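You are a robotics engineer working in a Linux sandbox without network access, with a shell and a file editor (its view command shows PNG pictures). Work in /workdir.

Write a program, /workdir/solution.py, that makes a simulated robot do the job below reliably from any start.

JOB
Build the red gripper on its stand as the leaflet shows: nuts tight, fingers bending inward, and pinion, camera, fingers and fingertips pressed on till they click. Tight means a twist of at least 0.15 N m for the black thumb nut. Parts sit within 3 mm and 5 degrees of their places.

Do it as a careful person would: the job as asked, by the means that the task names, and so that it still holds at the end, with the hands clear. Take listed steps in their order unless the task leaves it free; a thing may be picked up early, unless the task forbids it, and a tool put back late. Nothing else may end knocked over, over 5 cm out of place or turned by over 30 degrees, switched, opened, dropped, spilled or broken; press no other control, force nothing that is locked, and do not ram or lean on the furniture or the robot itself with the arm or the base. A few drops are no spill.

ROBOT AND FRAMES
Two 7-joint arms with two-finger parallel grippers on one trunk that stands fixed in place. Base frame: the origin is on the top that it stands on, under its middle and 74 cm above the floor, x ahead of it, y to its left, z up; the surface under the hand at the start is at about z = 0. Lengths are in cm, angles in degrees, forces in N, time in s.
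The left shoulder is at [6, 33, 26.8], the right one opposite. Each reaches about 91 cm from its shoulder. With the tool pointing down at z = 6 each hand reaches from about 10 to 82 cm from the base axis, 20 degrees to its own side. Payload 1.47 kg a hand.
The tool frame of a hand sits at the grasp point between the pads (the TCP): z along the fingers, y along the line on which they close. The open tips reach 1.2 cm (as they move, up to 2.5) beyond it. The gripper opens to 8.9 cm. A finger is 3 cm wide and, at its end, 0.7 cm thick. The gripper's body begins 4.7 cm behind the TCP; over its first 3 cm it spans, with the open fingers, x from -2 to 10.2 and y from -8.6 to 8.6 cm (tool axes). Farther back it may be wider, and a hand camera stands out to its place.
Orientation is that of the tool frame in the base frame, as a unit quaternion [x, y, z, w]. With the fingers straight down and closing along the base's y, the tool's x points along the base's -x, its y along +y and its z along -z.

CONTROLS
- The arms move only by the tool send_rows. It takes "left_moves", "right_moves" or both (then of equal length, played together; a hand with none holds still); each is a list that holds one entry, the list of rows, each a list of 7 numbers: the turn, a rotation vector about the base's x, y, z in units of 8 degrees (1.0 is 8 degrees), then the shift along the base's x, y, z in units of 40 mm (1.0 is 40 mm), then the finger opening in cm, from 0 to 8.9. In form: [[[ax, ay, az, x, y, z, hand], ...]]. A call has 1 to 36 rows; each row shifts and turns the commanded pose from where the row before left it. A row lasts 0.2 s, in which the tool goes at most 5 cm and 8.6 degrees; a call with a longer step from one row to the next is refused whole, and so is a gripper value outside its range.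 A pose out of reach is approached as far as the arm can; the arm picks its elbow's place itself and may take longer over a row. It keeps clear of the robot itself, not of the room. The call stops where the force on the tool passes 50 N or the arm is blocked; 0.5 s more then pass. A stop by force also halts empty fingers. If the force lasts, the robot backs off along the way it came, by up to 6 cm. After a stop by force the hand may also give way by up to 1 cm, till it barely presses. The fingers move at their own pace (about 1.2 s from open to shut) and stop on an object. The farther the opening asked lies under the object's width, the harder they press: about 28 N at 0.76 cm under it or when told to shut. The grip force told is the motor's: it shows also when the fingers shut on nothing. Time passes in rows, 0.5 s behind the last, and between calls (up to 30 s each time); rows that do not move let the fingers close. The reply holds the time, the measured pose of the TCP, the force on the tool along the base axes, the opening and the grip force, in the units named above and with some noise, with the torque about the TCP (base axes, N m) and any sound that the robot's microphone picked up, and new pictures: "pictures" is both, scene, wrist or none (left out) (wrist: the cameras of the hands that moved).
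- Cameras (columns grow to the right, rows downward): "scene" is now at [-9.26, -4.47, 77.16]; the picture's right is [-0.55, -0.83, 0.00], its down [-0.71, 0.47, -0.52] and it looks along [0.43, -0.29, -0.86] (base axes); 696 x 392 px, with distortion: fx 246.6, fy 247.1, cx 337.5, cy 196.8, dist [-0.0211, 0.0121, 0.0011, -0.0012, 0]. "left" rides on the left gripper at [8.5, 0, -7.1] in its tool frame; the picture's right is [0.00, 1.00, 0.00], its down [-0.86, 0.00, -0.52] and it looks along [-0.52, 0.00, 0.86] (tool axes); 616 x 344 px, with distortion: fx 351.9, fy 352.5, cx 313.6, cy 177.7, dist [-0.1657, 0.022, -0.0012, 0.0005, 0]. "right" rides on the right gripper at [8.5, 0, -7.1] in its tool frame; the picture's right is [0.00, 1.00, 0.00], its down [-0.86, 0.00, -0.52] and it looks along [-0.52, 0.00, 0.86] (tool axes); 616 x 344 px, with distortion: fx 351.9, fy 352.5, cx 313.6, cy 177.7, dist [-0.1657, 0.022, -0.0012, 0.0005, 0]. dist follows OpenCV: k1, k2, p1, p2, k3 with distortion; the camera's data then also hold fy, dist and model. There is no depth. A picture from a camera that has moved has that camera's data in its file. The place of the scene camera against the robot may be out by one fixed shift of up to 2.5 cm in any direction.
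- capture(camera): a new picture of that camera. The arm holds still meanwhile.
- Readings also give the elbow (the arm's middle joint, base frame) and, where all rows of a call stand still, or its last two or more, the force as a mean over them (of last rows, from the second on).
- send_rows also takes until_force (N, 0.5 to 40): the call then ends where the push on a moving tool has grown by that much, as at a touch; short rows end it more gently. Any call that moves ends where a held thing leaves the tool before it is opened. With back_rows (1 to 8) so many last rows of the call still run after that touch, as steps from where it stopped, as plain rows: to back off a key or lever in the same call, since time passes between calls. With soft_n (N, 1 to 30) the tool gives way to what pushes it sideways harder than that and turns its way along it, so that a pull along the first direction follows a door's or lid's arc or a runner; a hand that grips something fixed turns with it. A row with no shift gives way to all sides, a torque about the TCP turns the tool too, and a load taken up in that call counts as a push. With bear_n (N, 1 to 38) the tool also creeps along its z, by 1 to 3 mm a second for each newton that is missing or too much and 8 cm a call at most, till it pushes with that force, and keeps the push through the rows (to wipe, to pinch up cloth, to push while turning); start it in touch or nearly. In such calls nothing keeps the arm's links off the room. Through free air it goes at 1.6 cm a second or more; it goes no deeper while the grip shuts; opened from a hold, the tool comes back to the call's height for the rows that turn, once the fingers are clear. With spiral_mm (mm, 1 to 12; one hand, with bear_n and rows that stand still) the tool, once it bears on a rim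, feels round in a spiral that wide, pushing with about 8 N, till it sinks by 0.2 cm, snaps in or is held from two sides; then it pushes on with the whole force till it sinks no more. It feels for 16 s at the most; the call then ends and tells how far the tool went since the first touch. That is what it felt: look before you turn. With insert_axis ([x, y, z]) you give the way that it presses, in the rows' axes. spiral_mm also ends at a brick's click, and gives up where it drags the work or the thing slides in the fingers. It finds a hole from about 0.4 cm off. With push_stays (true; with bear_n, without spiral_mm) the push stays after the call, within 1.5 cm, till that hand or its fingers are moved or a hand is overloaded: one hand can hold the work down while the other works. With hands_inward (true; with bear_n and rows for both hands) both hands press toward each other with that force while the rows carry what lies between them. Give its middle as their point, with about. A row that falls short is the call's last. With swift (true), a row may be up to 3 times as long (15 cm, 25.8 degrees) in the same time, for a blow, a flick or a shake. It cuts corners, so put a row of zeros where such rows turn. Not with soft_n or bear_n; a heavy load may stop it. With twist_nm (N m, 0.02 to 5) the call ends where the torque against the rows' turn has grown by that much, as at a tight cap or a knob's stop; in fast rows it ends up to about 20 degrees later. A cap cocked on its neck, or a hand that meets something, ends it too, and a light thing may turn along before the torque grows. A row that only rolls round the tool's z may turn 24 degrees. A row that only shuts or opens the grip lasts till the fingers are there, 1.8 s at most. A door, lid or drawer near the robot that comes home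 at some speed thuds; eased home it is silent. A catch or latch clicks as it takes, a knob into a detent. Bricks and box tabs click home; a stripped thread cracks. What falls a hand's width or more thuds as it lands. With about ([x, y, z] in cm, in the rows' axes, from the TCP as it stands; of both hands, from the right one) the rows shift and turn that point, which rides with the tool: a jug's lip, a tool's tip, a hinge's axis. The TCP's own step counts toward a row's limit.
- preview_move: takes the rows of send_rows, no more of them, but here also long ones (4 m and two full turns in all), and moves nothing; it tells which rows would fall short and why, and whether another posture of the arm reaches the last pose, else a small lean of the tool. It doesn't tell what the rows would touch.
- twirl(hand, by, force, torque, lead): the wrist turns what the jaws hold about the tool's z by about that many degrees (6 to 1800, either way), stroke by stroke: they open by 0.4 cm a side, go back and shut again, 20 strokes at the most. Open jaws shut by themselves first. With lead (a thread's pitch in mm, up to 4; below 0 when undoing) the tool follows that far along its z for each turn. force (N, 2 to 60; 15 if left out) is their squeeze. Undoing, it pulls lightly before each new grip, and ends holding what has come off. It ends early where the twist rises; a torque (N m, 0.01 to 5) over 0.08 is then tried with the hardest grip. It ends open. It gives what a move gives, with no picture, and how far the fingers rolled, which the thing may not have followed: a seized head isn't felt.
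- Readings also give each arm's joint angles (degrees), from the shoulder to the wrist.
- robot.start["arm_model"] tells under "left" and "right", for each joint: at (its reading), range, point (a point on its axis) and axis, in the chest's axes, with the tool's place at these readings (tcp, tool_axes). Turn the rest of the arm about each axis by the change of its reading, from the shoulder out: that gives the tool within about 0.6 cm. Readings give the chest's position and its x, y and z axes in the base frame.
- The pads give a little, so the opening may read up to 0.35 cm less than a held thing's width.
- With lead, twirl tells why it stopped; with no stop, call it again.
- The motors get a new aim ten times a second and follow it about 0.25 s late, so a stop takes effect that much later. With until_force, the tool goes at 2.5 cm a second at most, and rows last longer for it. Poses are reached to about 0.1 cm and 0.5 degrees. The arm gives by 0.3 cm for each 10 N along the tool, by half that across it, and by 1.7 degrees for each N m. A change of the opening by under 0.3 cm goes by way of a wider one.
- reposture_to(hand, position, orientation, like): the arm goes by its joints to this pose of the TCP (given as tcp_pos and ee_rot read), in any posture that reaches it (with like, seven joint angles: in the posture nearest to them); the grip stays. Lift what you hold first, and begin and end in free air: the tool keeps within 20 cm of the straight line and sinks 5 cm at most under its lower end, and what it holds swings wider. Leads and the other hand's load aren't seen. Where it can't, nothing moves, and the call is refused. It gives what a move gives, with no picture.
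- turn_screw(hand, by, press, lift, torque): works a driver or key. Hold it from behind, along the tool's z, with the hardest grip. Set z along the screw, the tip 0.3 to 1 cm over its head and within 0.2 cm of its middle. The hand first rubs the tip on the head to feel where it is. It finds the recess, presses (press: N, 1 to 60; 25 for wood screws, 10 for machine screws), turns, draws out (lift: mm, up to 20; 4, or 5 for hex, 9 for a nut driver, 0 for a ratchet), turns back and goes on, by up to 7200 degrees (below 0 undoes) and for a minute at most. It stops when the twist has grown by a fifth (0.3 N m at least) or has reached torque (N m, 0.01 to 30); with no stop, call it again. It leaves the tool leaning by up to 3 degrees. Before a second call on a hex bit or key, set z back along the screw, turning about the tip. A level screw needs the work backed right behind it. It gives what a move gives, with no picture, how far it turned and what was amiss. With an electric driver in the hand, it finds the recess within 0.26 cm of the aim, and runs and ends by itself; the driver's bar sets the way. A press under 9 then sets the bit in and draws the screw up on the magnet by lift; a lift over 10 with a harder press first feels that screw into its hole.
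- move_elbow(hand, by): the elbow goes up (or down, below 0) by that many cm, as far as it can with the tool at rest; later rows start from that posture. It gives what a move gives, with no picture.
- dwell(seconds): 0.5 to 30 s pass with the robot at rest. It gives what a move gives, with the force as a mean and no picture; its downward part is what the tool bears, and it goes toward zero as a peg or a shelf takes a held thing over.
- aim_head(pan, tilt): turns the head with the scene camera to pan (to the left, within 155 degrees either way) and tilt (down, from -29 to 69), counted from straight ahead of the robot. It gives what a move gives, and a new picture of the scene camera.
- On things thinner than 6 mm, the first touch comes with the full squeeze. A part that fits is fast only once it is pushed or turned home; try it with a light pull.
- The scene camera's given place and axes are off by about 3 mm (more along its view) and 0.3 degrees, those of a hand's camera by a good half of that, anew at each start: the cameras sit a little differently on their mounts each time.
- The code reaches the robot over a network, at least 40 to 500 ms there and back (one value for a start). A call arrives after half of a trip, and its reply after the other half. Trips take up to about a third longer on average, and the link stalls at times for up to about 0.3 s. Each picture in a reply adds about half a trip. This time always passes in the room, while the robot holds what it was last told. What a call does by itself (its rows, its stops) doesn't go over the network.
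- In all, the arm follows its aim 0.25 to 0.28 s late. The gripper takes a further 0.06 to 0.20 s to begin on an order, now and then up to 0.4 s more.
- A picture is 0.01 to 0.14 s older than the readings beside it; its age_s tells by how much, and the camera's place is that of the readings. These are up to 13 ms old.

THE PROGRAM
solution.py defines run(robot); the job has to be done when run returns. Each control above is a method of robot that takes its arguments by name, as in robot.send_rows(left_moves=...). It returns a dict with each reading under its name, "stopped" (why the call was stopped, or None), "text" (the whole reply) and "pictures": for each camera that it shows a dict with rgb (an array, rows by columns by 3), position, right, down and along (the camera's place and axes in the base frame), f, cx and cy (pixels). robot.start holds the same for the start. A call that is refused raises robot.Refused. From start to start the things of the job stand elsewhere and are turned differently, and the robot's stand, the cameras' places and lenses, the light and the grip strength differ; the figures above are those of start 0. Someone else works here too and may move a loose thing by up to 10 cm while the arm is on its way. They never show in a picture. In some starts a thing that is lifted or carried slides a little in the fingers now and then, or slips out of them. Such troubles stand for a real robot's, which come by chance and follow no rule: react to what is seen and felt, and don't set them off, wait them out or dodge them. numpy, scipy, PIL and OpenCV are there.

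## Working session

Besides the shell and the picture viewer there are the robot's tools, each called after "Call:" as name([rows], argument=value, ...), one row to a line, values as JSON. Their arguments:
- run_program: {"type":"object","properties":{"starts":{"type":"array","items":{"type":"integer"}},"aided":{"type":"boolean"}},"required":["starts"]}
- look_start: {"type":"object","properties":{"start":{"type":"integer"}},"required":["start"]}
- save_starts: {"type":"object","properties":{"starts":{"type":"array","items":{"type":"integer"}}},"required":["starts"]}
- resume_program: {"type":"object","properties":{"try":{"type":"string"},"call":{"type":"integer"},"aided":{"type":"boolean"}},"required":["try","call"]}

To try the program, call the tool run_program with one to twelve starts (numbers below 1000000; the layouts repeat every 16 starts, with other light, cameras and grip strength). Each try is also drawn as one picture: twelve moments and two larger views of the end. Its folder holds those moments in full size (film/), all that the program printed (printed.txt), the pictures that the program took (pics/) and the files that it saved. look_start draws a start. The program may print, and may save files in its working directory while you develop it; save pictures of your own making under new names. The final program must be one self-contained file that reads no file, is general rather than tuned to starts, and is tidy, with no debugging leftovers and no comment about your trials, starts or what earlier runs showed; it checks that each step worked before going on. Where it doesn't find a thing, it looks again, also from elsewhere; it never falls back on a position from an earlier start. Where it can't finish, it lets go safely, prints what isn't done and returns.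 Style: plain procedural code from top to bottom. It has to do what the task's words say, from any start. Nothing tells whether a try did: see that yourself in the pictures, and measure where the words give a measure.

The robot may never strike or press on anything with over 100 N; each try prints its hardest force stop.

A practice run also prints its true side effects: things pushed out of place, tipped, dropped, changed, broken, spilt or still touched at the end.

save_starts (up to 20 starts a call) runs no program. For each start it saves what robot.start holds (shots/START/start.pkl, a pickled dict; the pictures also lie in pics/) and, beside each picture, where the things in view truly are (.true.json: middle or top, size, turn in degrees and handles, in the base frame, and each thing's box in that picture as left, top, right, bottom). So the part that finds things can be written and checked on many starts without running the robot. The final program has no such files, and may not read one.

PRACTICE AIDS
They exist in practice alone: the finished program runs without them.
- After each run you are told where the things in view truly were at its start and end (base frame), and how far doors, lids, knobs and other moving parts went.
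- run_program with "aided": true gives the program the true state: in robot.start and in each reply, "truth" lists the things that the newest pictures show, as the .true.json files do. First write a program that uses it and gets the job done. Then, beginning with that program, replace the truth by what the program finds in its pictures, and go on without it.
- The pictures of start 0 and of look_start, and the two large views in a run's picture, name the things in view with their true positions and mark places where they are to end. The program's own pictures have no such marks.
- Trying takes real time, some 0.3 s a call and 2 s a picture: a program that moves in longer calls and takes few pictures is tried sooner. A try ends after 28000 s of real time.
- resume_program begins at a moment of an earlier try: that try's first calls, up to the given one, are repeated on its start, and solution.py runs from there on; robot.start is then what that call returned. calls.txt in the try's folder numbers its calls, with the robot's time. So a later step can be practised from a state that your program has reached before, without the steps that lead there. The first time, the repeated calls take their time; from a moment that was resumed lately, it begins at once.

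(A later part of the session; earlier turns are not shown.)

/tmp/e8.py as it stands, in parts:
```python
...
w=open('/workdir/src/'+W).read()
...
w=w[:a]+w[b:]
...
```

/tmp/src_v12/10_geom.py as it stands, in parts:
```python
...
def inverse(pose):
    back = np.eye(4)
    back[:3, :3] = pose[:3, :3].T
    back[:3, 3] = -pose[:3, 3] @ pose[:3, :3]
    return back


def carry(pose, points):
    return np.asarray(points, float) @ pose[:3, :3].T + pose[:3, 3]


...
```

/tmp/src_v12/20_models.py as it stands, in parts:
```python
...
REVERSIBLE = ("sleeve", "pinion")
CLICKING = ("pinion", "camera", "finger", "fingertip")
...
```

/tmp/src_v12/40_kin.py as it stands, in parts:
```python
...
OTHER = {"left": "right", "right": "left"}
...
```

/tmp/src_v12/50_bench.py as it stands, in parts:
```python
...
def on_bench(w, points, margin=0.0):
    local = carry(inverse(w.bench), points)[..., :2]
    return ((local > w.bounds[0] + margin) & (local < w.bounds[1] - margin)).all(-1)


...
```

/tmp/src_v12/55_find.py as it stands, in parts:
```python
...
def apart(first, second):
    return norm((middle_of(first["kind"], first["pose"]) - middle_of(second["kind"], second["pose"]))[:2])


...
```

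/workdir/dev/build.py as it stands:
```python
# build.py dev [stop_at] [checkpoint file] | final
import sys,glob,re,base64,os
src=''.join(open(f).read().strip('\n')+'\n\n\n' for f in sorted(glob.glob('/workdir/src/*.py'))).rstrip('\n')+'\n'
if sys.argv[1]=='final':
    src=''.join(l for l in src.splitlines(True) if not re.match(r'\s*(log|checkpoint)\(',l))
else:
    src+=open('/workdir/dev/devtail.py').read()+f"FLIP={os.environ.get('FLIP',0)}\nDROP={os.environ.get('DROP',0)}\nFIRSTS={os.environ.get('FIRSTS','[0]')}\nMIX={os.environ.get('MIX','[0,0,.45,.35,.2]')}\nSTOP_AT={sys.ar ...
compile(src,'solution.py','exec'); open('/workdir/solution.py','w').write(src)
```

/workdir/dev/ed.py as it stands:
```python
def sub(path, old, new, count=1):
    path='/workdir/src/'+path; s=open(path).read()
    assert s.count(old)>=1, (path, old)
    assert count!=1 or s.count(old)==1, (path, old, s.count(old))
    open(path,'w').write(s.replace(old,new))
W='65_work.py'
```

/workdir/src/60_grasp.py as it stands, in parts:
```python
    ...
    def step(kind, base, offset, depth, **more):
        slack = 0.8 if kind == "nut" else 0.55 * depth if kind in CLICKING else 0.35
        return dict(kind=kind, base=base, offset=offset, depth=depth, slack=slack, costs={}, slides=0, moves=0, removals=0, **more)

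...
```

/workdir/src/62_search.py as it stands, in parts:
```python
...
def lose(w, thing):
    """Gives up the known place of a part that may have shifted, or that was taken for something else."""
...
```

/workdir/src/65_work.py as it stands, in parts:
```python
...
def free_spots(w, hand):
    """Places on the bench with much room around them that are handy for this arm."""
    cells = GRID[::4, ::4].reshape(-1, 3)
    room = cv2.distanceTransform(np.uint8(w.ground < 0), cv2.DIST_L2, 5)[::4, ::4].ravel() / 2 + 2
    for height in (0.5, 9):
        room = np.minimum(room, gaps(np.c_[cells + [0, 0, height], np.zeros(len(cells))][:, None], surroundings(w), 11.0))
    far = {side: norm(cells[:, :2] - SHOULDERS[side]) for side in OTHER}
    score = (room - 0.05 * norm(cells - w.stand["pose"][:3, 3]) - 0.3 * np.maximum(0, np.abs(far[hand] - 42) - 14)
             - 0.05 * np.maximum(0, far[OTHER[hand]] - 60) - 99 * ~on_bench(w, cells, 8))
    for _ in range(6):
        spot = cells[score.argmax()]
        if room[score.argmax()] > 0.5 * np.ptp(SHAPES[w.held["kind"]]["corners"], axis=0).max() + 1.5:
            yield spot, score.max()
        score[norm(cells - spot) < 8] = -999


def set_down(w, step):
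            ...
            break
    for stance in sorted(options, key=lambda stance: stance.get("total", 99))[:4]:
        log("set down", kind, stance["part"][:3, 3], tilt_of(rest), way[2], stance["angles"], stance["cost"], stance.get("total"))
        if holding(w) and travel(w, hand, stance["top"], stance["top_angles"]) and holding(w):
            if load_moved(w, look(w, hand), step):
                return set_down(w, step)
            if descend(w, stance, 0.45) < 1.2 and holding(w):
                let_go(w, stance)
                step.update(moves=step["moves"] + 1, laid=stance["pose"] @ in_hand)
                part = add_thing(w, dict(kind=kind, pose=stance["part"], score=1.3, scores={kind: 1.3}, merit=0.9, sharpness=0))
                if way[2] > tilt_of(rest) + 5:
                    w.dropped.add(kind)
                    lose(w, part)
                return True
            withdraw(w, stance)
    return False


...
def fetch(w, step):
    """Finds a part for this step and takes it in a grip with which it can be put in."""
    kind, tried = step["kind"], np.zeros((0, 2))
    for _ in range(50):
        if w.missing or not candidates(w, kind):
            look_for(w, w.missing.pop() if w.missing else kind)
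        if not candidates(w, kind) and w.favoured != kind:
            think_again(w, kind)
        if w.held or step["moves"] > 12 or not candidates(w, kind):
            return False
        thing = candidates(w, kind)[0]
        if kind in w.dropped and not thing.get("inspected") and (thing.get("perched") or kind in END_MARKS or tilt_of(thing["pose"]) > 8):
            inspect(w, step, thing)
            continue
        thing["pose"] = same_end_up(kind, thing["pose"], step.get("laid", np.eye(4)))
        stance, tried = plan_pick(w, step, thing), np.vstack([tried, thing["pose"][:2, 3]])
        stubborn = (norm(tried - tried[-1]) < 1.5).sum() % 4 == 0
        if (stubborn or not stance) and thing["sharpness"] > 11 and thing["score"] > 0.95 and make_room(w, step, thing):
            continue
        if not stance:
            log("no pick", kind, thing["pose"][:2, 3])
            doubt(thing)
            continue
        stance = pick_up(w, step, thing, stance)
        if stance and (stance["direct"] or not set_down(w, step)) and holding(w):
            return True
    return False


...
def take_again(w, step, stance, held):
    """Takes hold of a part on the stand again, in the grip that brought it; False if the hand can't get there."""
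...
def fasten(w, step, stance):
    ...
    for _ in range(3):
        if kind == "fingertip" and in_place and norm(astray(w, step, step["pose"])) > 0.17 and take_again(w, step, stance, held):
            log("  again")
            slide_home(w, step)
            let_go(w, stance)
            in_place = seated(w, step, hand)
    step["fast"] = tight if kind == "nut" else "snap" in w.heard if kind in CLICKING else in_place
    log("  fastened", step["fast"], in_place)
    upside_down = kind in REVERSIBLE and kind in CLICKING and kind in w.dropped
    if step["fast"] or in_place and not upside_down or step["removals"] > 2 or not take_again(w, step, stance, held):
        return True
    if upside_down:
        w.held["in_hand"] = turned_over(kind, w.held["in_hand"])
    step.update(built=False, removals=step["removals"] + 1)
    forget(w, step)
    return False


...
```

```bash
cd /workdir && cat > /tmp/e.py <<'EOF'
exec(open('/workdir/dev/ed.py').read())
sub(W, '''                    lose(w, part)
                return True
''', '''                    lose(w, part)
                w.refuted = [thing for thing in w.refuted if apart(thing, part) > 5]
                return True
''')
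sub(W, '''    upside_down = kind in REVERSIBLE and kind in CLICKING and kind in w.dropped
    if step["fast"] or in_place and not upside_down or step["removals"] > 2 or not take_again(w, step, stance, held):
        return True
    if upside_down:
''', '''    if step["fast"] or in_place and kind not in CLICKING or step["removals"] > 3 or not take_again(w, step, stance, held):
        return True
    if kind == "pinion" and kind in w.dropped:
''')
sub(W, '''             - 0.05 * np.maximum(0, far[OTHER[hand]] - 60) - 99 * ~on_bench(w, cells, 8))
''', '''             - 0.05 * np.maximum(0, far[OTHER[hand]] - 60) - 99 * ~on_bench(w, cells, 8)
             - 2 * (np.abs(carry(inverse(w.bench), cells)[:, 1] - w.stripe) < 4))
''')
sub(W, '''step["moves"] > 12 or''', '''step["moves"] > 15 or''')
EOF
python3 /tmp/e.py; sed -n 1,151p src/61_astray.py; sed -n 183,260p src/61_astray.py
```

```text
# ---------------------------------------------------------------- finding a dropped part, however it lies

def compare(view, earlier):
    """Notes in the view what has changed since an earlier picture from the same place."""
    now, (height, width) = view["tone"], view["tone"].shape[:2]
    points = on_level(dict(view, pose=view["told"]), np.dstack(np.meshgrid(np.arange(width), np.arange(height))), HOUSING_TOP)
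    spots = project(dict(earlier, pose=earlier["told"]), points).reshape(height, width, 2)
    spots += cv2.phaseCorrelate(now.sum(2), sample(earlier["tone"], spots).sum(2), cv2.createHanningWindow((width, height), cv2.CV_32F))[0]
    then = sample(earlier["tone"], spots)
    then *= np.median(now / then, axis=(0, 1))
    excess = norm(np.maximum(0, np.maximum(now - cv2.dilate(then, np.ones((3, 3))), cv2.erode(then, np.ones((3, 3))) - now)))
    view["changed"] = morph(morph(cv2.GaussianBlur(excess, (0, 0), 1) > 0.45, cv2.MORPH_OPEN, 3), cv2.MORPH_CLOSE, 5)
    view["news"] = (now - then) * cv2.GaussianBlur(np.float32(grown(view["changed"], 5)), (0, 0), 1.5)[..., None]
    return view


def known_scene(w, view):
    """For each pixel: how far off the nearest known surface is, the number of its thing (-1: none), and if it counts."""
    (height, width), eye = view["tone"].shape[:2], view["pose"][:3, 3]
    ground = on_level(view, np.dstack(np.meshgrid(np.arange(0.5, width, 2), np.arange(0.5, height, 2))), 0)
    reach, owner = norm(ground - eye), np.full(len(ground), -1)
    rays = (ground - eye) / reach[:, None]
    for number, thing in enumerate(w.things):
        for solid in thing["obstacles"]:
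            near = np.flatnonzero(norm(np.cross(rays, (solid["low"] + solid["high"]) / 2 - eye)) < norm(solid["high"] - solid["low"]) / 2)
            slopes = rays[near] @ solid["planes"][:, :3].T + 1e-9
            cuts = -(solid["planes"] @ [*eye, 1]) / slopes
            first = np.where(slopes < 0, cuts, 0).max(1)
            hit = first < np.minimum(np.where(slopes > 0, cuts, 999).min(1), reach[near])
            reach[near[hit]], owner[near[hit]] = first[hit], number
    spread = lambda layer: layer.reshape(-1, (width + 1) // 2).repeat(2, 0).repeat(2, 1)[:height, :width]
    stripe = np.abs(carry(inverse(w.bench), ground)[:, 1] - w.stripe) < 1.2
    return spread(reach), spread(owner), spread(stripe), spread(open_bench(w, view, ground))


def weigh(w, view, kind):
    """Notes in the view which pixels may show the dropped part, and for each a vote for or against it."""
    light, blue, green = np.moveaxis(shades(view["rgb"], 0.8) - w.bench_shade[view["hand"]], -1, 0)
    tints, (reach, owner, stripe, counts) = tints_of(light, blue, green), known_scene(w, view)
    tinted = lambda kind: np.any([tints[name] for name in TINTS[kind]], axis=0)
    bare = (np.abs(blue) < 0.11) & (np.abs(green) < 0.1) & (np.abs(light + 0.1) < 0.4) & (owner < 0)
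    if "changed" in view:
        foreign, against = view["changed"] & ~bare, bare | ~view["changed"] & ~tinted(kind)
    else:
        known = bare | (np.abs(blue) < 0.07) & (np.abs(green) < 0.1) & (np.abs(light + 0.5) < 0.5) | stripe & tints["yellow"]
        for number, thing in enumerate(w.things):
            known |= grown(owner == number, 3) & (thing.get("built") or tinted(thing["kind"]))
        foreign, against = morph(tinted(kind) & ~known, cv2.MORPH_OPEN, 3), bare
    slope = norm(np.dstack(np.gradient(view.get("news", view["tone"]), axis=(0, 1))))
    votes = foreign * (0.5 + 0.5 * tinted(kind)) - against + 1.5 * grown(foreign, 2) * slope ** 2 / (slope ** 2 + 0.15)
    votes = np.pad(cv2.GaussianBlur(np.float32(votes * counts), (0, 0), 1.2)[1:-1, 1:-1], 1)
    return dict(view, foreign=foreign & counts, votes=np.dstack([votes, np.float32(reach)]))


def votes_for(views, points):
    total = -9.0 * (points[..., 2] < -0.15)
    for view in views:
        vote, reach = np.moveaxis(sample(view["votes"], project(view, points)), -1, 0)
        total += vote * (norm(points - view["pose"][:3, 3]) < reach + 0.3)
    return total


def rough_poses(w, kind, views, places):
    """Poses near these places at which the part gets the most votes from the views, the best first."""
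    dice = np.random.default_rng(0)
    spots = dice.choice(places, (400, 500)) * [1, 1, 0] + dice.uniform([-16, -16, 0], [16, 16, stack_top(w) + 3], (400, 500, 3))
    order = np.argsort(-votes_for(views, spots).ravel() * dice.uniform(0.7, 1, 200000))
    seeds, middle = spots.reshape(-1, 3)[order[:100 + len(SHAPES[kind]["points"]) // 2]], middle_of(kind, np.eye(4))
    points = dice.choice(SHAPES[kind]["points"], 80) - middle
    merit = lambda turns, shifts: votes_for(views, points @ turns.transpose(0, 2, 1) + shifts[:, None]).mean(1)
    turns = Rotation.from_quat(dice.normal(size=(12000, 4))).as_matrix()
    shifts = dice.choice(seeds, 12000) - 0.7 * np.einsum("nij,nj->ni", turns, dice.choice(points, 12000))
    merits = merit(turns, shifts)
    for size in np.geomspace(1, 0.1, 150):
        best = np.argsort(-merits)[:int(300 + 1200 * size ** 3)]
        turns, shifts, merits = turns[best], shifts[best], merits[best]
        new_turns = Rotation.from_rotvec(dice.normal(size=shifts.shape) * 0.2 * size).as_matrix() @ turns
        new_shifts = shifts + dice.normal(size=shifts.shape) * size * (0.2 + 0.06 * norm(points).max())
        new_merits = merit(new_turns, new_shifts)
        better = new_merits > merits
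        turns[better], shifts[better], merits[better] = new_turns[better], new_shifts[better], new_merits[better]
    kept = []
    for k in np.argsort(-merits):
        pose = nudge(shifts[k] - turns[k] @ middle)
        pose[:3, :3] = turns[k]
        if merits[k] > max(0.4, 0.6 * merits.max()) and len(kept) < 30 and not any(alike(kind, pose, other) for other in kept):
            kept.append(pose)
    return kept


def alike(kind, first, second):
    """Whether these two poses of the part look about the same."""
    offsets = inverse(first) @ second @ np.array(symmetries(kind))
    turned = np.trace(offsets[:, :3, :3], axis1=1, axis2=2).max() < 1 + 2 * np.cos(np.radians(20))
    return not turned and norm(middle_of(kind, first) - middle_of(kind, second)) < 0.8


def fit_freely(w, views, kind, pose, skip=None, tilt=15, reach=8):
    """Fits a part's place, yaw and tilt to the views; each of them may be a little out."""
    middle, backs = nudge(middle_of(kind, pose)), [inverse(view["pose"]) for view in views]
    placed = lambda n: middle @ nudge(n[:3], n[3:6]) @ inverse(middle) @ pose
    blockers = [(SHAPES[thing["kind"]]["planes"], thing["pose"]) for thing in w.things
                if thing is not skip and norm(thing["pose"][:2, 3] - pose[:2, 3]) < 18]
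    numbers, support = fit([(dict(view, tone=view.get("news", view["tone"])), SHAPES[kind], blockers) for view in views],
                           lambda n, k: nudge((*n[6 + 2 * k:8 + 2 * k], 0)) @ backs[k] @ placed(n), np.zeros(6 + 2 * len(views)),
                           [0.5, 0.5, 0.5, tilt, tilt, 15] + [0.03] * 2 * len(views), (reach, 0.75 * reach, 0.5 * reach, 3, 2, 1.5))
    return placed(numbers), support


def buried(w, kind, pose, skip=None):
    """The share of the part that would be inside other things or the bench."""
    points = carry(pose, SHAPES[kind]["points"])
    inside = depth_in([solid["planes"] for thing in w.things if thing is not skip for solid in thing["obstacles"]], points) < -0.15
    inside &= depth_in(POCKETS, carry(inverse(w.stand["pose"]), points)) > 0.15
    return (inside | (points[:, 2] < -0.2)).mean()


def credit(w, views, kind, pose):
    """How well a pose of the part goes with the votes, the foreign pixels around it and the room that is there."""
    points, shown, around = carry(pose, SHAPES[kind]["points"]), 0, 1
    for view in views:
        outlines = [project(view, carry(pose, solid.reshape(-1, 3))) for solid in SHAPES[kind]["solids"]]
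        cover = paint(np.zeros(view["foreign"].shape, np.uint8), 0, 1, outlines)
        shown, around = shown + (view["foreign"] & grown(cover, 1)).sum(), around + (view["foreign"] & grown(cover, 14)).sum()
    failures = sum(thing["kind"] == kind and apart(thing, dict(kind=kind, pose=pose)) < 2 for thing in w.refuted)
    return (0.1 * votes_for(views, points).mean() / len(views) + 0.4 * shown / around - 2 * buried(w, kind, pose)
            - 0.15 * failures + favour(w, kind))


def steadied(w, view):
    """The view, shifted so that it shows the stand in its known place."""
    return dict(view, pose=inverse(stand_drift(w, view)) @ view["pose"])


def find_astray(w, kind, views, places):
    """Adds the dropped part to the loose things if the views bear out a pose for it; returns the likeliest place, if any."""
    views = [weigh(w, steadied(w, view), kind) for view in views]
    fits = [fit_freely(w, views, kind, pose) for pose in rough_poses(w, kind, views, places)]
    if not fits:
        return None
    score, pose = max(((support + credit(w, views, kind, pose), pose) for pose, support in fits), key=lambda pair: pair[0])
    pose = min(pose @ np.array(symmetries(kind)), key=tilt_of)
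    witnesses = sum(clear_sight(w, view, carry(pose, SHAPES[kind]["corners"])).mean() > 0.5 for view in views)
    log("  astray?", kind, middle_of(kind, pose), pose[:3, 2], score, credit(w, views, kind, pose), witnesses, len(fits))
    if (score > 0.7 and witnesses > 1) if "changed" in views[0] else (score > 0.9 and witnesses > 2):
        part = dict(kind=kind, pose=pose, score=1.3, scores={}, merit=9, sharpness=12, perched=True)
        w.things = [thing for thing in w.things if thing.get("built") or not lies_in(thing, part)]
        add_thing(w, part)
    return middle_of(kind, pose)



def end_marks(w, views, kind, pose):
    """Above 0 where the views show the marks of the part's ends as this pose has them, below 0 where they don't."""
    walls, found = [solid["planes"] for thing in built_things(w) for solid in thing["obstacles"]], 0
    for view, (normal, first, second, weights) in product(views, END_MARKS.get(kind, ())):
        points, eye = carry(pose, np.vstack([first, second])), view["pose"][:3, 3]
        if (eye - points[0]) @ pose[:3, :3] @ normal > 0.3 * norm(eye - points[0]) and not hidden(walls, points, eye, 0.2).any():
            shade = sample(view["shades"], project(view, points)) @ weights
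            found += np.clip(np.quantile(shade[:len(first)], 0.25) - np.median(shade[len(first):]) - 0.4, -0.4, 0.6)
    return found


def best_fit(w, views, thing, pose, plays):
    """The best of several free fits from this pose; each play is a tilt and a reach."""
    return max((fit_freely(w, views, thing["kind"], pose, thing, *play) for play in plays), key=lambda pair: pair[1])


def likeliest_pose(w, views, thing, home):
    """How a dropped part lies, of all the ways that look alike and, if it is near there, its own place; and how sure that is."""
    kind, fits = thing["kind"], []
    views = [dict(steadied(w, view), shades=shades(view["rgb"], 0.6)) for view in views]
    start = best_fit(w, views, thing, thing["pose"], product((1e-3, 15), (8, 14, 22)))[0]
    turn = yaw_of(start) - yaw_of(home)
    homes = [home @ frame(z=height, yaw=turn - wrap(turn, period_of(kind))) for height in (0, 0.6, 1.2)]
    for pose in look_alikes(kind, start) + homes * int(apart(thing, dict(kind=kind, pose=home)) < 1.5):
        free = best_fit(w, views, thing, pose, [(15, 8), (15, 16)])
        free = max(free, best_fit(w, views, thing, free[0], [(15, 12)]), key=lambda pair: pair[1])
        level = fit_freely(w, views, kind, settled(kind, free[0]), thing, 1e-3)
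        fits += [free, (level[0], level[1] + 0.04 + 0.02 * (tilt_of(level[0]) < 1))]
    scores = [support + 0.08 * end_marks(w, views, kind, pose) - 2 * buried(w, kind, pose, thing) for pose, support in fits]
    log("  likeliest", kind, [(round(tilt_of(pose)), round(support, 2), round(score, 2)) for (pose, support), score in zip(fits, scores)])
    return min(fits[np.argmax(scores)][0] @ np.array(symmetries(kind)), key=tilt_of), max(scores)
```

```bash
cd /workdir && cat > /tmp/e.py <<'EOF'
exec(open('/workdir/dev/ed.py').read())
sub(W, '''laid=stance["pose"] @ in_hand)
''', '''laid=stance["pose"] @ in_hand if kind == "pinion" else stance["part"])
''')
EOF
python3 /tmp/e.py; cat dev/t81.py | head -40; timeout 500 python3 dev/t81.py 2>&1 | tail -20; python3 dev/build.py dev; tail -7 solution.py | cut -c1-60
```

```text
# planner simulation of turning the pinion over
exec(open('/workdir/dev/t72.py').read().split("if __name__")[0])
def inspect(w,step,thing): thing.update(inspected=True,perched=True,score=1.3,pose=min(thing['pose']@np.array(symmetries(thing['kind'])),key=tilt_of))
def sight_perched(w,v,t): return True
_lose=lose
def lose(w,t): OUT.append('tipped'); t['pose']=min(t['pose']@np.array(symmetries(t['kind'])),key=tilt_of)
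_sd=set_down
def set_down(w,step):
    r=_sd(w,step); OUT.append('->%.0f'%tilt_of(step['laid']) if r else 'NOSET'); return r
for run in sys.argv[1:]:
    w,steps=load_cp(glob.glob(f'/workdir/runs/{run}/cp7_*.pkl')[0]); step=steps[7]; w.favoured=None; w.dropped.add('pinion'); t0=time.time(); N[0]=0
    ok=fetch(w,step); st=bring(w,step)
    if not st: print(run,'no bring'); continue
    w.held['in_hand']=turned_over('pinion',w.held['in_hand']); OUT.clear(); set_down(w,step); ok=mount(w,step)
    print(run,ok,N[0],'calls',f'{time.time()-t0:.0f}s',' '.join(OUT),flush=True)
    return _mount2(w, step)
FLIP=0
DROP=0
FIRSTS=[0]
MIX=[0,0,.45,.35,.2]
STOP_AT=99
RESUME=None
```

```bash
cd /workdir && timeout 550 python3 dev/t81.py 036_start220 036_start224 036_start227 2>&1 | tail -20 | cut -c1-400
```

```text
036_start220 True 38 calls 27s set down:pinion ->180 set down:pinion tipped ->107 set down:pinion tipped ->36
036_start224 True 37 calls 22s set down:pinion ->180 set down:pinion tipped ->107 set down:pinion tipped ->36
036_start227 True 37 calls 26s set down:pinion ->180 set down:pinion tipped ->107 set down:pinion tipped ->36
```

Call:
run_program(starts=[232,233,234,235,236,237,238,239,240,241,242,243])

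```text
start 232: the program ran to its end; ended at 1229 s after 445 calls; force stops 0; side effects: none; picture: runs/038_start232/film.png
truly, at the start (base frame, cm): servo motor middle [58.1, 20.1, 2.5], turned 54.0 degrees; motor driver middle [29.5, 39.5, 1.6], turned 37.0 degrees; spacer sleeve middle [56.9, 47.0, 1.1], turned 108.0 degrees; spacer sleeve middle [20.9, 16.5, 1.1], turned 176.0 degrees; spacer sleeve middle [41.0, 9.9, 1.1], turned 47.0 degrees; spacer sleeve middle [41.7, 21.4, 1.1], turned -110.0 degrees; guide deck middle [52.4, 25.2, 0.8], turned -135.0 degrees; slotted cover middle [18.6, -5.4, 0.7], turned -149.0 degrees; toothed slider middle [34.5, 56.1, 1.6], turned 96.0 degrees; toothed slider middle [-9.0, 5.4, 1.6], turned 48.0 degrees; black thumb nut middle [25.3, 7.0, 1.0], turned 100.0 degrees; black thumb nut middle [-1.3, -14.8, 1.0], turned 103.0 degrees; black thumb nut middle [15.5, 24.6, 1.0], turned -161.0 degrees; black thumb nut middle [29.1, -23.1, 1.0], turned 78.0 degrees; brass pinion middle [33.4, 33.5, 0.5], turned -180.0 degrees; gripper finger middle [5.5, 20.2, 2.9], turned -129.0 degrees
truly, at the end (base frame, cm): servo motor middle [58.1, 20.1, 2.5], turned 54.0 degrees; motor driver middle [44.1, 36.0, 1.6], turned -30.0 degrees; spacer sleeve middle [56.9, 47.0, 1.1], turned 108.0 degrees; spacer sleeve middle [20.9, 16.5, 1.1], turned 176.0 degrees; spacer sleeve middle [41.0, 9.9, 1.1], turned 47.0 degrees; spacer sleeve middle [41.7, 21.4, 1.1], turned -110.0 degrees; guide deck middle [52.4, 25.2, 0.8], turned -135.0 degrees; slotted cover middle [18.6, -5.4, 0.7], turned -149.0 degrees; toothed slider middle [-9.0, 5.4, 1.6], turned 48.0 degrees; black thumb nut middle [25.3, 7.0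, 1.0], turned 100.0 degrees; black thumb nut middle [-1.3, -14.8, 1.0], turned 103.0 degrees; black thumb nut middle [15.5, 24.6, 1.0], turned -161.0 degrees; black thumb nut middle [29.1, -23.1, 1.0], turned 78.0 degrees; brass pinion middle [33.4, 33.5, 0.5], turned -180.0 degrees; gripper finger middle [5.5, 20.2, 2.9], turned -129.0 degrees; rubber fingertip middle [18.3, 31.4, 1.0], turned 179.0 degrees
Not done: these parts are not on the stand: driver, servo, sleeve, sleeve, sleeve, sleeve, deck, pinion, slider, slider, cover, nut, nut, nut, nut, camera, finger, finger, fingertip, fingertip

start 233: the program ran to its end; ended at 1261 s after 354 calls; force stops 0; side effects: none; picture: runs/038_start233/film.png
truly, at the start (base frame, cm): servo motor middle [11.1, -20.0, 2.5], turned -74.0 degrees; motor driver middle [21.7, -7.7, 1.6], turned -151.0 degrees; spacer sleeve middle [23.6, -23.0, 1.1], turned -159.0 degrees; spacer sleeve middle [27.7, -26.2, 1.1], turned -142.0 degrees; spacer sleeve middle [36.4, -32.4, 1.1], turned -153.0 degrees; spacer sleeve middle [34.6, -22.9, 1.1], turned 82.0 degrees; guide deck middle [41.4, -22.3, 0.8], turned 90.0 degrees; slotted cover middle [39.9, -56.9, 0.7], turned -100.0 degrees; toothed slider middle [17.3, 3.5, 1.6], turned 66.0 degrees; toothed slider middle [38.6, -44.3, 1.6], turned 82.0 degrees; black thumb nut middle [30.9, -80.2, 1.0], turned -123.0 degrees; black thumb nut middle [22.8, -44.4, 1.0], turned 115.0 degrees; black thumb nut middle [16.7, -73.2, 1.0], turned 89.0 degrees; black thumb nut middle [27.7, -55.3, 1.0], turned -41.0 degrees; brass pinion middle [5.9, -23.6, 0.5], turned -90.0 degrees; gripper finger middle [23.9, -64.0, 2.9], turned 88.0 degrees
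truly, at the end (base frame, cm): servo motor middle [29.3, -36.9, 4.9], turned -90.0 degrees; motor driver middle [29.3, -41.6, 4.0], turned 90.0 degrees; spacer sleeve middle [32.4, -44.2, 4.9], turned 112.0 degrees; spacer sleeve middle [26.2, -44.2, 4.9], turned 109.0 degrees; spacer sleeve middle [26.2, -31.7, 4.9], turned -108.0 degrees; spacer sleeve middle [32.4, -31.8, 4.9], turned 21.0 degrees; guide deck middle [29.4, -38.0, 6.8], turned 90.0 degrees; slotted cover middle [39.9, -56.9, 0.7], turned -100.0 degrees; toothed slider middle [17.3, 3.5, 1.6], turned 66.0 degrees; toothed slider middle [38.6, -44.3, 1.6], turned 82.0 degrees; black thumb nut middle [30.9, -80.2, 1.0], turned -123.0 degrees; black thumb nut middle [22.8, -44.4, 1.0], turned 115.0 degrees; black thumb nut middle [16.7, -73.2, 1.0], turned 89.0 degrees; black thumb nut middle [27.7, -55.3, 1.0], turned -41.0 degrees; brass pinion middle [-0.1, -6.7, 0.5], turned -105.0 degrees; gripper finger middle [23.9, -64.0, 2.9], turned 88.0 degrees
Not done: these parts are not on the stand: pinion, slider, slider, cover, nut, nut, nut, nut, camera, finger, finger, fingertip, fingertip

start 234: the program ran to its end; ended at 1893 s after 578 calls; force stops 0; side effects: none; picture: runs/038_start234/film.png
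truly, at the start (base frame, cm): servo motor middle [20.4, 32.6, 2.5], turned -127.0 degrees; motor driver middle [24.1, 25.3, 1.6], turned -11.0 degrees; spacer sleeve middle [44.9, 25.4, 1.1], turned -33.0 degrees; spacer sleeve middle [40.5, 2.9, 1.1], turned 111.0 degrees; spacer sleeve middle [22.3, 18.7, 1.1], turned 101.0 degrees; spacer sleeve middle [53.3, 42.9, 1.1], turned -148.0 degrees; guide deck middle [32.2, 40.0, 0.8], turned -14.0 degrees; slotted cover middle [26.0, -1.4, 0.7], turned -79.0 degrees; toothed slider middle [49.7, 18.4, 1.6], turned -107.0 degrees; toothed slider middle [9.2, -6.6, 1.6], turned -21.0 degrees; black thumb nut middle [28.6, -18.7, 1.0], turned -141.0 degrees; black thumb nut middle [2.2, -12.0, 1.0], turned 77.0 degrees; black thumb nut middle [0.7, 20.2, 1.0], turned 19.0 degrees; black thumb nut middle [34.1, 11.0, 1.0], turned 1.0 degrees; brass pinion middle [52.6, 27.5, 0.5], turned -56.0 degrees; gripper finger middle [17.6, 13.8, 2.9], turned 26.0 degrees
truly, at the end (base frame, cm): motor driver middle [26.7, 13.6, 4.0], turned 45.0 degrees; spacer sleeve middle [27.0, 9.4, 4.9], turned -94.0 degrees; spacer sleeve middle [22.6, 13.9, 4.9], turned -109.0 degrees; spacer sleeve middle [35.8, 18.3, 4.9], turned 89.0 degrees; spacer sleeve middle [31.4, 22.7, 4.9], turned -124.0 degrees; guide deck middle [29.2, 16.1, 6.8], turned -135.0 degrees; slotted cover middle [29.2, 16.0, 8.3], turned -135.0 degrees; black thumb nut middle [35.8, 18.2, 9.4], turned -61.0 degrees; black thumb nut middle [31.4, 22.6, 9.4], turned 163.0 degrees; black thumb nut middle [22.6, 13.9, 9.4], turned 154.0 degrees; black thumb nut middle [27.0, 9.5, 9.4], turned -76.0 degrees; gripper finger middle [31.6, 18.3, 11.4], turned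 -136.0 degrees; rubber fingertip middle [27.5, 14.3, 13.9], turned -134.0 degrees; gripper finger middle [26.9, 13.8, 11.4], turned 46.0 degrees; rubber fingertip middle [31.0, 17.7, 13.9], turned -136.0 degrees
The gripper is built.

start 235: the program ran to its end; ended at 2005 s after 685 calls; force stops 0; side effects: none; picture: runs/038_start235/film.png
truly, at the start (base frame, cm): motor driver middle [36.5, 18.4, 1.6], turned 75.0 degrees; spacer sleeve middle [28.2, 40.6, 1.1], turned -104.0 degrees; spacer sleeve middle [17.5, 8.1, 1.1], turned -109.0 degrees; spacer sleeve middle [23.5, 29.5, 1.1], turned -11.0 degrees; spacer sleeve middle [26.0, 56.6, 1.1], turned 35.0 degrees; guide deck middle [33.0, 29.9, 0.8], turned 110.0 degrees; slotted cover middle [29.1, -2.8, 0.7], turned -68.0 degrees; toothed slider middle [21.7, 49.1, 1.6], turned -149.0 degrees; toothed slider middle [30.1, -23.3, 1.6], turned 94.0 degrees; black thumb nut middle [8.3, -22.0, 1.0], turned 92.0 degrees; black thumb nut middle [30.7, 11.3, 1.0], turned -10.0 degrees; black thumb nut middle [4.2, 8.8, 1.0], turned 116.0 degrees; black thumb nut middle [42.5, -5.3, 1.0], turned 122.0 degrees; brass pinion middle [10.3, 26.1, 0.5], turned -155.0 degrees; gripper finger middle [10.7, 20.6, 2.9], turned -103.0 degrees; rubber fingertip middle [6.9, -16.4, 1.0], turned 152.0 degrees
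truly, at the end (base frame, cm): motor driver middle [24.4, 13.4, 4.0], turned 90.0 degrees; spacer sleeve middle [27.5, 23.2, 4.9], turned -90.0 degrees; spacer sleeve middle [27.4, 10.8, 4.9], turned -64.0 degrees; guide deck middle [24.4, 17.0, 6.8], turned 90.0 degrees; slotted cover middle [24.3, 16.9, 8.3], turned -90.0 degrees; toothed slider middle [23.7, 18.2, 8.1], turned -90.0 degrees; black thumb nut middle [27.4, 23.2, 9.4], turned 131.0 degrees; black thumb nut middle [21.2, 23.2, 9.4], turned 42.0 degrees; black thumb nut middle [21.2, 10.8, 9.4], turned 154.0 degrees; black thumb nut middle [27.4, 10.8, 9.4], turned -158.0 degrees; gripper finger middle [24.3, 20.2, 11.4], turned -90.0 degrees; rubber fingertip middle [24.4, 14.6, 13.9], turned 90.0 degrees; gripper finger middle [24.4, 13.8, 11.4], turned 90.0 degrees; rubber fingertip middle [24.3, 19.4, 13.9], turned 88.0 degrees; palm camera middle [24.3, 16.9, 9.2], turned -169.0 degrees
The gripper is built.

start 236: the program ran to its end; ended at 1782 s after 580 calls; force stops 0; side effects: none; picture: runs/038_start236/film.png
truly, at the start (base frame, cm): servo motor middle [39.1, 33.9, 2.5], turned 140.0 degrees; motor driver middle [27.8, 27.9, 1.6], turned -172.0 degrees; spacer sleeve middle [38.5, 21.5, 1.1], turned 63.0 degrees; spacer sleeve middle [38.1, 7.0, 1.1], turned 8.0 degrees; spacer sleeve middle [34.0, 50.2, 1.1], turned 128.0 degrees; guide deck middle [14.1, 15.8, 0.8], turned 90.0 degrees; slotted cover middle [31.8, -7.9, 0.7], turned -130.0 degrees; toothed slider middle [30.7, 37.8, 1.6], turned 136.0 degrees; toothed slider middle [12.6, -18.7, 1.6], turned 101.0 degrees; black thumb nut middle [36.0, 16.6, 1.0], turned -160.0 degrees; black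 thumb nut middle [19.5, 3.5, 1.0], turned -46.0 degrees; black thumb nut middle [43.1, 4.7, 1.0], turned -24.0 degrees; black thumb nut middle [23.4, -28.2, 1.0], turned -16.0 degrees; gripper finger middle [35.7, -33.5, 2.9], turned 143.0 degrees; rubber fingertip middle [42.4, -10.8, 1.0], turned 123.0 degrees; gripper finger middle [42.0, -20.4, 2.9], turned 126.0 degrees
truly, at the end (base frame, cm): spacer sleeve middle [32.4, 18.1, 4.9], turned 30.0 degrees; spacer sleeve middle [32.4, 5.8, 4.9], turned -69.0 degrees; guide deck middle [29.3, 12.0, 6.8], turned 90.0 degrees; slotted cover middle [29.2, 12.0, 8.3], turned -90.0 degrees; toothed slider middle [28.7, 13.2, 8.1], turned -89.0 degrees; toothed slider middle [29.9, 10.7, 8.1], turned 89.0 degrees; black thumb nut middle [26.2, 5.8, 9.4], turned 127.0 degrees; black thumb nut middle [32.4, 18.2, 9.4], turned 173.0 degrees; black thumb nut middle [32.4, 5.8, 9.4], turned -137.0 degrees; black thumb nut middle [26.2, 18.2, 9.4], turned 15.0 degrees; gripper finger middle [29.3, 15.2, 11.4], turned -89.0 degrees; rubber fingertip middle [29.3, 14.4, 13.9], turned 91.0 degrees; gripper finger middle [29.2, 8.7, 11.4], turned 92.0 degrees; rubber fingertip middle [29.2, 9.5, 13.9], turned -89.0 degrees; palm camera middle [29.2, 12.0, 9.2], turned -156.0 degrees
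The gripper is built.

start 237: the program ran to its end; ended at 1737 s after 545 calls; force stops 0; side effects: none; picture: runs/038_start237/film.png
truly, at the start (base frame, cm): servo motor middle [22.5, -13.3, 2.5], turned -83.0 degrees; motor driver middle [38.7, -23.6, 1.6], turned 71.0 degrees; spacer sleeve middle [35.9, 9.3, 1.1], turned 152.0 degrees; spacer sleeve middle [19.5, -6.4, 1.1], turned 171.0 degrees; spacer sleeve middle [28.4, -16.9, 1.1], turned 90.0 degrees; spacer sleeve middle [13.8, -12.9, 1.1], turned -3.0 degrees; guide deck middle [35.0, -8.0, 0.8], turned -89.0 degrees; slotted cover middle [40.2, -48.8, 0.7], turned -85.0 degrees; toothed slider middle [10.6, -5.8, 1.6], turned 63.0 degrees; toothed slider middle [27.1, -57.7, 1.6], turned 166.0 degrees; black thumb nut middle [13.1, -22.9, 1.0], turned -115.0 degrees; black thumb nut middle [41.8, -35.0, 1.0], turned 60.0 degrees; black thumb nut middle [28.4, -48.3, 1.0], turned -103.0 degrees; brass pinion middle [17.7, -23.8, 0.5], turned -69.0 degrees; gripper finger middle [34.9, -61.8, 2.9], turned -26.0 degrees; rubber fingertip middle [51.8, -51.5, 1.0], turned 45.0 degrees
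truly, at the end (base frame, cm): spacer sleeve middle [32.4, -34.2, 4.9], turned -45.0 degrees; guide deck middle [29.4, -28.0, 6.8], turned -90.0 degrees; slotted cover middle [29.2, -28.0, 8.3], turned -90.0 degrees; black thumb nut middle [32.4, -34.2, 9.4], turned 44.0 degrees; black thumb nut middle [32.4, -21.8, 9.4], turned 13.0 degrees; black thumb nut middle [26.2, -34.2, 9.4], turned -90.0 degrees; black thumb nut middle [26.2, -21.8, 9.4], turned 70.0 degrees; gripper finger middle [29.3, -31.2, 11.4], turned 90.0 degrees; rubber fingertip middle [29.4, -25.7, 13.9], turned -90.0 degrees; gripper finger middle [29.3, -24.9, 11.4], turned -89.0 degrees; rubber fingertip middle [29.3, -30.4, 13.9], turned -89.0 degrees; palm camera middle [29.2, -28.0, 9.2], turned -56.0 degrees; folded orange t-shirt middle [-18.5, 95.0, 3.1], turned 1.0 degrees; folded orange t-shirt middle [-18.9, 95.3, 1.0], turned -1.0 degrees; blue cam middle [23.9, 71.7, 0.5], turned -98.0 degrees
The gripper is built.

start 238: the program ran to its end; ended at 2331 s after 802 calls; force stops 0; side effects: none; picture: runs/038_start238/film.png
truly, at the start (base frame, cm): servo motor middle [5.7, 14.5, 2.5], turned -93.0 degrees; motor driver middle [10.7, 7.9, 1.6], turned -105.0 degrees; spacer sleeve middle [10.3, 2.2, 1.1], turned 152.0 degrees; spacer sleeve middle [28.0, 40.4, 1.1], turned 164.0 degrees; spacer sleeve middle [36.9, 14.5, 1.1], turned 89.0 degrees; spacer sleeve middle [-3.2, 21.4, 1.1], turned 87.0 degrees; guide deck middle [21.1, 25.1, 0.8], turned -105.0 degrees; slotted cover middle [28.6, -15.8, 0.7], turned -159.0 degrees; toothed slider middle [4.9, -15.1, 1.6], turned 98.0 degrees; black thumb nut middle [-1.4, 10.7, 1.0], turned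 168.0 degrees; black thumb nut middle [17.2, -34.9, 1.0], turned 148.0 degrees; black thumb nut middle [35.8, 7.1, 1.0], turned 17.0 degrees; black thumb nut middle [22.7, -6.8, 1.0], turned -176.0 degrees; gripper finger middle [22.9, -29.0, 2.9], turned 76.0 degrees; rubber fingertip middle [10.7, -21.2, 1.0], turned 166.0 degrees; gripper finger middle [36.7, -26.4, 2.9], turned -87.0 degrees
truly, at the end (base frame, cm): spacer sleeve middle [22.5, 0.8, 4.9], turned -96.0 degrees; spacer sleeve middle [22.5, 13.2, 4.9], turned 52.0 degrees; guide deck middle [19.3, 7.0, 6.8], turned -90.0 degrees; slotted cover middle [19.3, 7.0, 8.3], turned 90.0 degrees; black thumb nut middle [22.4, 0.8, 9.4], turned -39.0 degrees; black thumb nut middle [16.2, 0.8, 9.4], turned 69.0 degrees; black thumb nut middle [16.2, 13.2, 9.4], turned -70.0 degrees; black thumb nut middle [22.4, 13.2, 9.4], turned -77.0 degrees; gripper finger middle [19.3, 10.1, 11.4], turned -90.0 degrees; rubber fingertip middle [19.4, 4.6, 13.9], turned 92.0 degrees; gripper finger middle [19.4, 3.8, 11.4], turned 91.0 degrees; rubber fingertip middle [19.3, 9.3, 13.9], turned 92.0 degrees; palm camera middle [19.3, 7.0, 9.2], turned 4.0 degrees; output flange middle [15.3, 70.0, 2.5], turned -78.0 degrees
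The gripper is built.

start 239: the program ran to its end; ended at 1869 s after 603 calls; force stops 0; side effects: none; picture: runs/038_start239/film.png
truly, at the start (base frame, cm): servo motor middle [29.6, 3.1, 2.5], turned 175.0 degrees; motor driver middle [35.3, 24.0, 1.6], turned -107.0 degrees; spacer sleeve middle [43.6, 25.4, 1.1], turned 99.0 degrees; spacer sleeve middle [47.1, 18.8, 1.1], turned 82.0 degrees; spacer sleeve middle [61.0, 43.0, 1.1], turned 159.0 degrees; spacer sleeve middle [13.3, 22.2, 1.1], turned 23.0 degrees; guide deck middle [35.6, 45.0, 0.8], turned 106.0 degrees; slotted cover middle [18.6, -25.2, 0.7], turned 18.0 degrees; toothed slider middle [47.9, 28.1, 1.6], turned -54.0 degrees; toothed slider middle [18.4, 17.1, 1.6], turned 68.0 degrees; black thumb nut middle [27.5, 32.0, 1.0], turned -27.0 degrees; black thumb nut middle [-6.9, -6.0, 1.0], turned 174.0 degrees; black thumb nut middle [31.3, 9.1, 1.0], turned 65.0 degrees; black thumb nut middle [8.4, -10.2, 1.0], turned -132.0 degrees; brass pinion middle [46.9, 37.9, 0.5], turned 129.0 degrees; gripper finger middle [46.3, 12.1, 2.9], turned -31.0 degrees
truly, at the end (base frame, cm): motor driver middle [26.7, 13.5, 4.0], turned -135.0 degrees; spacer sleeve middle [27.0, 9.4, 4.9], turned -68.0 degrees; spacer sleeve middle [35.8, 18.2, 4.9], turned 103.0 degrees; guide deck middle [29.1, 16.1, 6.8], turned 45.0 degrees; slotted cover middle [29.1, 16.0, 8.3], turned 45.0 degrees; black thumb nut middle [35.8, 18.2, 9.4], turned 10.0 degrees; black thumb nut middle [22.6, 13.9, 9.4], turned -76.0 degrees; black thumb nut middle [27.0, 9.5, 9.4], turned -1.0 degrees; black thumb nut middle [31.4, 22.6, 9.4], turned -69.0 degrees; gripper finger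 middle [31.5, 18.3, 11.4], turned -133.0 degrees; rubber fingertip middle [30.9, 17.7, 13.9], turned -135.0 degrees; gripper finger middle [26.9, 13.8, 11.4], turned 46.0 degrees; rubber fingertip middle [27.4, 14.3, 13.9], turned -134.0 degrees; palm camera middle [29.1, 16.0, 9.2], turned 42.0 degrees
The gripper is built.

start 240: the program ran to its end; ended at 1755 s after 608 calls; force stops 0; side effects: none; picture: runs/038_start240/film.png
truly, at the start (base frame, cm): servo motor middle [19.5, -9.5, 2.5], turned -153.0 degrees; motor driver middle [21.6, -25.8, 1.6], turned 85.0 degrees; spacer sleeve middle [9.6, -46.5, 1.1], turned 88.0 degrees; spacer sleeve middle [37.4, -14.4, 1.1], turned -113.0 degrees; spacer sleeve middle [17.1, -25.0, 1.1], turned 29.0 degrees; spacer sleeve middle [22.5, -42.8, 1.1], turned 40.0 degrees; guide deck middle [36.5, -24.6, 0.8], turned -79.0 degrees; slotted cover middle [29.6, -90.4, 0.7], turned -5.0 degrees; toothed slider middle [22.0, -31.7, 1.6], turned 37.0 degrees; toothed slider middle [43.5, -71.9, 1.6], turned 148.0 degrees; black thumb nut middle [36.0, -55.4, 1.0], turned -125.0 degrees; black thumb nut middle [19.8, -72.2, 1.0], turned 57.0 degrees; black thumb nut middle [39.1, -40.5, 1.0], turned 45.0 degrees; black thumb nut middle [10.4, -42.2, 1.0], turned -1.0 degrees; brass pinion middle [31.1, -6.9, 0.5], turned 81.0 degrees; gripper finger middle [20.5, -57.9, 2.9], turned -70.0 degrees
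truly, at the end (base frame, cm): servo motor middle [29.3, -47.1, 4.9], turned -90.0 degrees; spacer sleeve middle [26.2, -41.8, 4.9], turned -94.0 degrees; spacer sleeve middle [32.4, -54.2, 4.9], turned 33.0 degrees; spacer sleeve middle [26.2, -54.2, 4.9], turned 61.0 degrees; guide deck middle [29.3, -48.0, 6.8], turned -90.0 degrees; slotted cover middle [29.3, -48.0, 8.3], turned 90.0 degrees; black thumb nut middle [26.2, -54.2, 9.4], turned 116.0 degrees; black thumb nut middle [26.2, -41.8, 9.4], turned 154.0 degrees; black thumb nut middle [32.4, -54.2, 9.4], turned -18.0 degrees; black thumb nut middle [32.4, -41.8, 9.4], turned 106.0 degrees; gripper finger middle [29.4, -44.7, 11.4], turned -90.0 degrees; rubber fingertip middle [29.4, -45.5, 13.9], turned 90.0 degrees; gripper finger middle [29.4, -51.2, 11.4], turned 91.0 degrees; rubber fingertip middle [29.4, -50.4, 13.9], turned 90.0 degrees; palm camera middle [29.3, -48.0, 9.2], turned 87.0 degrees; folded orange t-shirt middle [-18.5, 75.0, 3.1], turned 1.0 degrees
The gripper is built.

start 241: the program ran to its end; ended at 1311 s after 607 calls; force stops 0; side effects: none; picture: runs/038_start241/film.png
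truly, at the start (base frame, cm): servo motor middle [19.5, -12.6, 2.5], turned 179.0 degrees; spacer sleeve middle [7.4, 20.4, 1.1], turned 151.0 degrees; spacer sleeve middle [12.1, 18.1, 1.1], turned -71.0 degrees; spacer sleeve middle [30.7, 26.1, 1.1], turned -50.0 degrees; guide deck middle [38.4, 31.5, 0.8], turned -80.0 degrees; slotted cover middle [32.1, -3.8, 0.7], turned 179.0 degrees; toothed slider middle [24.4, 29.9, 1.6], turned 94.0 degrees; toothed slider middle [28.6, -22.1, 1.6], turned 70.0 degrees; black thumb nut middle [12.5, 23.5, 1.0], turned -150.0 degrees; black thumb nut middle [28.0, -16.0, 1.0], turned 85.0 degrees; black thumb nut middle [19.1, 6.0, 1.0], turned -164.0 degrees; black thumb nut middle [23.5, -27.6, 1.0], turned -173.0 degrees; brass pinion middle [39.1, 16.6, 0.5], turned 148.0 degrees; gripper finger middle [11.9, 6.8, 2.9], turned -147.0 degrees; rubber fingertip middle [16.7, 13.5, 1.0], turned -179.0 degrees; gripper finger middle [38.7, -17.1, 2.9], turned -127.0 degrees
truly, at the end (base frame, cm): servo motor middle [29.3, 13.0, 5.5], turned -90.0 degrees; motor driver middle [29.3, 8.4, 4.0], turned -90.0 degrees; spacer sleeve middle [26.2, 18.1, 4.9], turned -163.0 degrees; spacer sleeve middle [32.4, 18.2, 4.9], turned 33.0 degrees; spacer sleeve middle [32.4, 5.7, 4.9], turned 124.0 degrees; spacer sleeve middle [26.3, 5.8, 4.9], turned -92.0 degrees; guide deck middle [12.0, 60.1, 0.8], turned 180.0 degrees; slotted cover middle [32.1, -3.8, 0.7], turned 179.0 degrees; toothed slider middle [24.4, 29.9, 1.6], turned 94.0 degrees; toothed slider middle [28.6, -22.1, 1.6], turned 70.0 degrees; black thumb nut middle [12.5, 23.5, 1.0], turned -150.0 degrees; black thumb nut middle [28.0, -16.0, 1.0], turned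 85.0 degrees; black thumb nut middle [19.1, 6.0, 1.0], turned -164.0 degrees; black thumb nut middle [23.5, -27.6, 1.0], turned -173.0 degrees; brass pinion middle [39.1, 16.6, 0.5], turned 148.0 degrees; gripper finger middle [11.9, 6.8, 2.9], turned -147.0 degrees
Not done: these parts are not on the stand: deck, pinion, slider, slider, cover, nut, nut, nut, nut, camera, finger, finger, fingertip, fingertip

start 242: the program ran to its end; ended at 1432 s after 510 calls; force stops 7, the hardest at 67 N; side effects: none; picture: runs/038_start242/film.png
truly, at the start (base frame, cm): servo motor middle [41.0, 7.0, 2.5], turned -159.0 degrees; motor driver middle [53.9, 37.5, 1.6], turned -63.0 degrees; spacer sleeve middle [24.4, 21.8, 1.1], turned -92.0 degrees; spacer sleeve middle [19.4, 11.1, 1.1], turned -27.0 degrees; spacer sleeve middle [15.2, 24.3, 1.1], turned 101.0 degrees; spacer sleeve middle [29.6, 25.2, 1.1], turned 125.0 degrees; guide deck middle [40.4, 21.8, 0.8], turned -79.0 degrees; slotted cover middle [36.1, -6.3, 0.7], turned -70.0 degrees; toothed slider middle [20.9, 34.0, 1.6], turned -60.0 degrees; toothed slider middle [15.4, 1.9, 1.6], turned -150.0 degrees; black thumb nut middle [14.4, 8.7, 1.0], turned 172.0 degrees; black thumb nut middle [31.2, -22.2, 1.0], turned 93.0 degrees; black thumb nut middle [24.3, -17.3, 1.0], turned -20.0 degrees; black thumb nut middle [22.9, -4.8, 1.0], turned 102.0 degrees; brass pinion middle [32.2, 44.5, 0.5], turned -173.0 degrees; gripper finger middle [10.0, -12.7, 2.9], turned -160.0 degrees
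truly, at the end (base frame, cm): slotted cover middle [29.3, 12.0, 8.3], turned -90.0 degrees; toothed slider middle [30.0, 10.6, 8.1], turned 90.0 degrees; black thumb nut middle [32.4, 18.2, 9.4], turned 109.0 degrees; black thumb nut middle [48.6, 9.7, 1.0], turned 174.0 degrees; black thumb nut middle [32.4, 5.8, 9.4], turned 132.0 degrees; gripper finger middle [10.0, -12.7, 2.9], turned -160.0 degrees; rubber fingertip middle [23.0, -12.4, 1.0], turned 174.0 degrees; rubber fingertip middle [12.9, -19.0, 1.0], turned 67.0 degrees; palm camera middle [40.7, 32.5, 0.8], turned -147.0 degrees
 "solution.py", line 1763, in find_astray
    fits = [fit_freely(w, views, kind, pose) for pose in rough_poses(w, kind, views, places)]
                                                         ~~~~~~~~~~~^^^^^^^^^^^^^^^^^^^^^^^^
  File "solution.py", line 1691, in rough_poses
    spots = dice.choice(places, (400, 500)) * [1, 1, 0] + dice.uniform([-16, -16, 0], [16, 16, stack_top(w) + 3], (400, 500, 3))
            ~~~~~~~~~~~^^^^^^^^^^^^^^^^^^^^
  File "numpy/random/_generator.pyx", line 869, in numpy.random._generator.Generator.choice
ValueError: a cannot be empty unless no samples are taken

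start 243: the program ran to its end; ended at 2066 s after 598 calls; force stops 0; side effects: none; picture: runs/038_start243/film.png
truly, at the start (base frame, cm): servo motor middle [17.1, -24.9, 2.5], turned -86.0 degrees; motor driver middle [11.3, -12.4, 1.6], turned -15.0 degrees; spacer sleeve middle [38.1, -20.7, 1.1], turned 86.0 degrees; spacer sleeve middle [38.4, -24.2, 1.1], turned -17.0 degrees; spacer sleeve middle [45.2, -8.9, 1.1], turned -109.0 degrees; spacer sleeve middle [13.9, -19.8, 1.1], turned -123.0 degrees; guide deck middle [37.0, -10.3, 0.8], turned -86.0 degrees; slotted cover middle [32.7, -45.2, 0.7], turned -9.0 degrees; toothed slider middle [21.4, 12.5, 1.6], turned -46.0 degrees; toothed slider middle [49.2, -65.9, 1.6], turned 131.0 degrees; black thumb nut middle [24.9, -17.7, 1.0], turned -86.0 degrees; black thumb nut middle [28.8, -62.5, 1.0], turned 139.0 degrees; brass pinion middle [18.4, -17.6, 0.5], turned -164.0 degrees; gripper finger middle [7.1, -21.3, 2.9], turned -93.0 degrees; rubber fingertip middle [28.6, -15.0, 1.0], turned 10.0 degrees; gripper finger middle [42.9, -29.5, 2.9], turned 67.0 degrees
truly, at the end (base frame, cm): servo motor middle [29.4, -27.1, 4.9], turned -90.0 degrees; motor driver middle [29.4, -31.7, 4.0], turned -90.0 degrees; spacer sleeve middle [32.4, -34.2, 4.9], turned 134.0 degrees; guide deck middle [29.3, -28.0, 6.8], turned -90.0 degrees; slotted cover middle [29.3, -28.0, 8.3], turned 90.0 degrees; toothed slider middle [28.7, -26.7, 8.1], turned -90.0 degrees; black thumb nut middle [26.2, -21.8, 9.4], turned -77.0 degrees; black thumb nut middle [32.4, -34.2, 9.4], turned -86.0 degrees; black thumb nut middle [26.2, -34.2, 9.4], turned 72.0 degrees; black thumb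 nut middle [32.4, -21.8, 9.4], turned 78.0 degrees; brass pinion middle [29.4, -28.1, 7.1], turned 165.0 degrees; gripper finger middle [29.3, -31.1, 11.4], turned 89.0 degrees; rubber fingertip middle [29.3, -30.3, 13.9], turned -91.0 degrees; gripper finger middle [29.3, -24.8, 11.4], turned -90.0 degrees; rubber fingertip middle [29.3, -25.6, 13.9], turned -92.0 degrees; palm camera middle [29.3, -28.0, 9.2], turned -111.0 degrees
The gripper is built.
```

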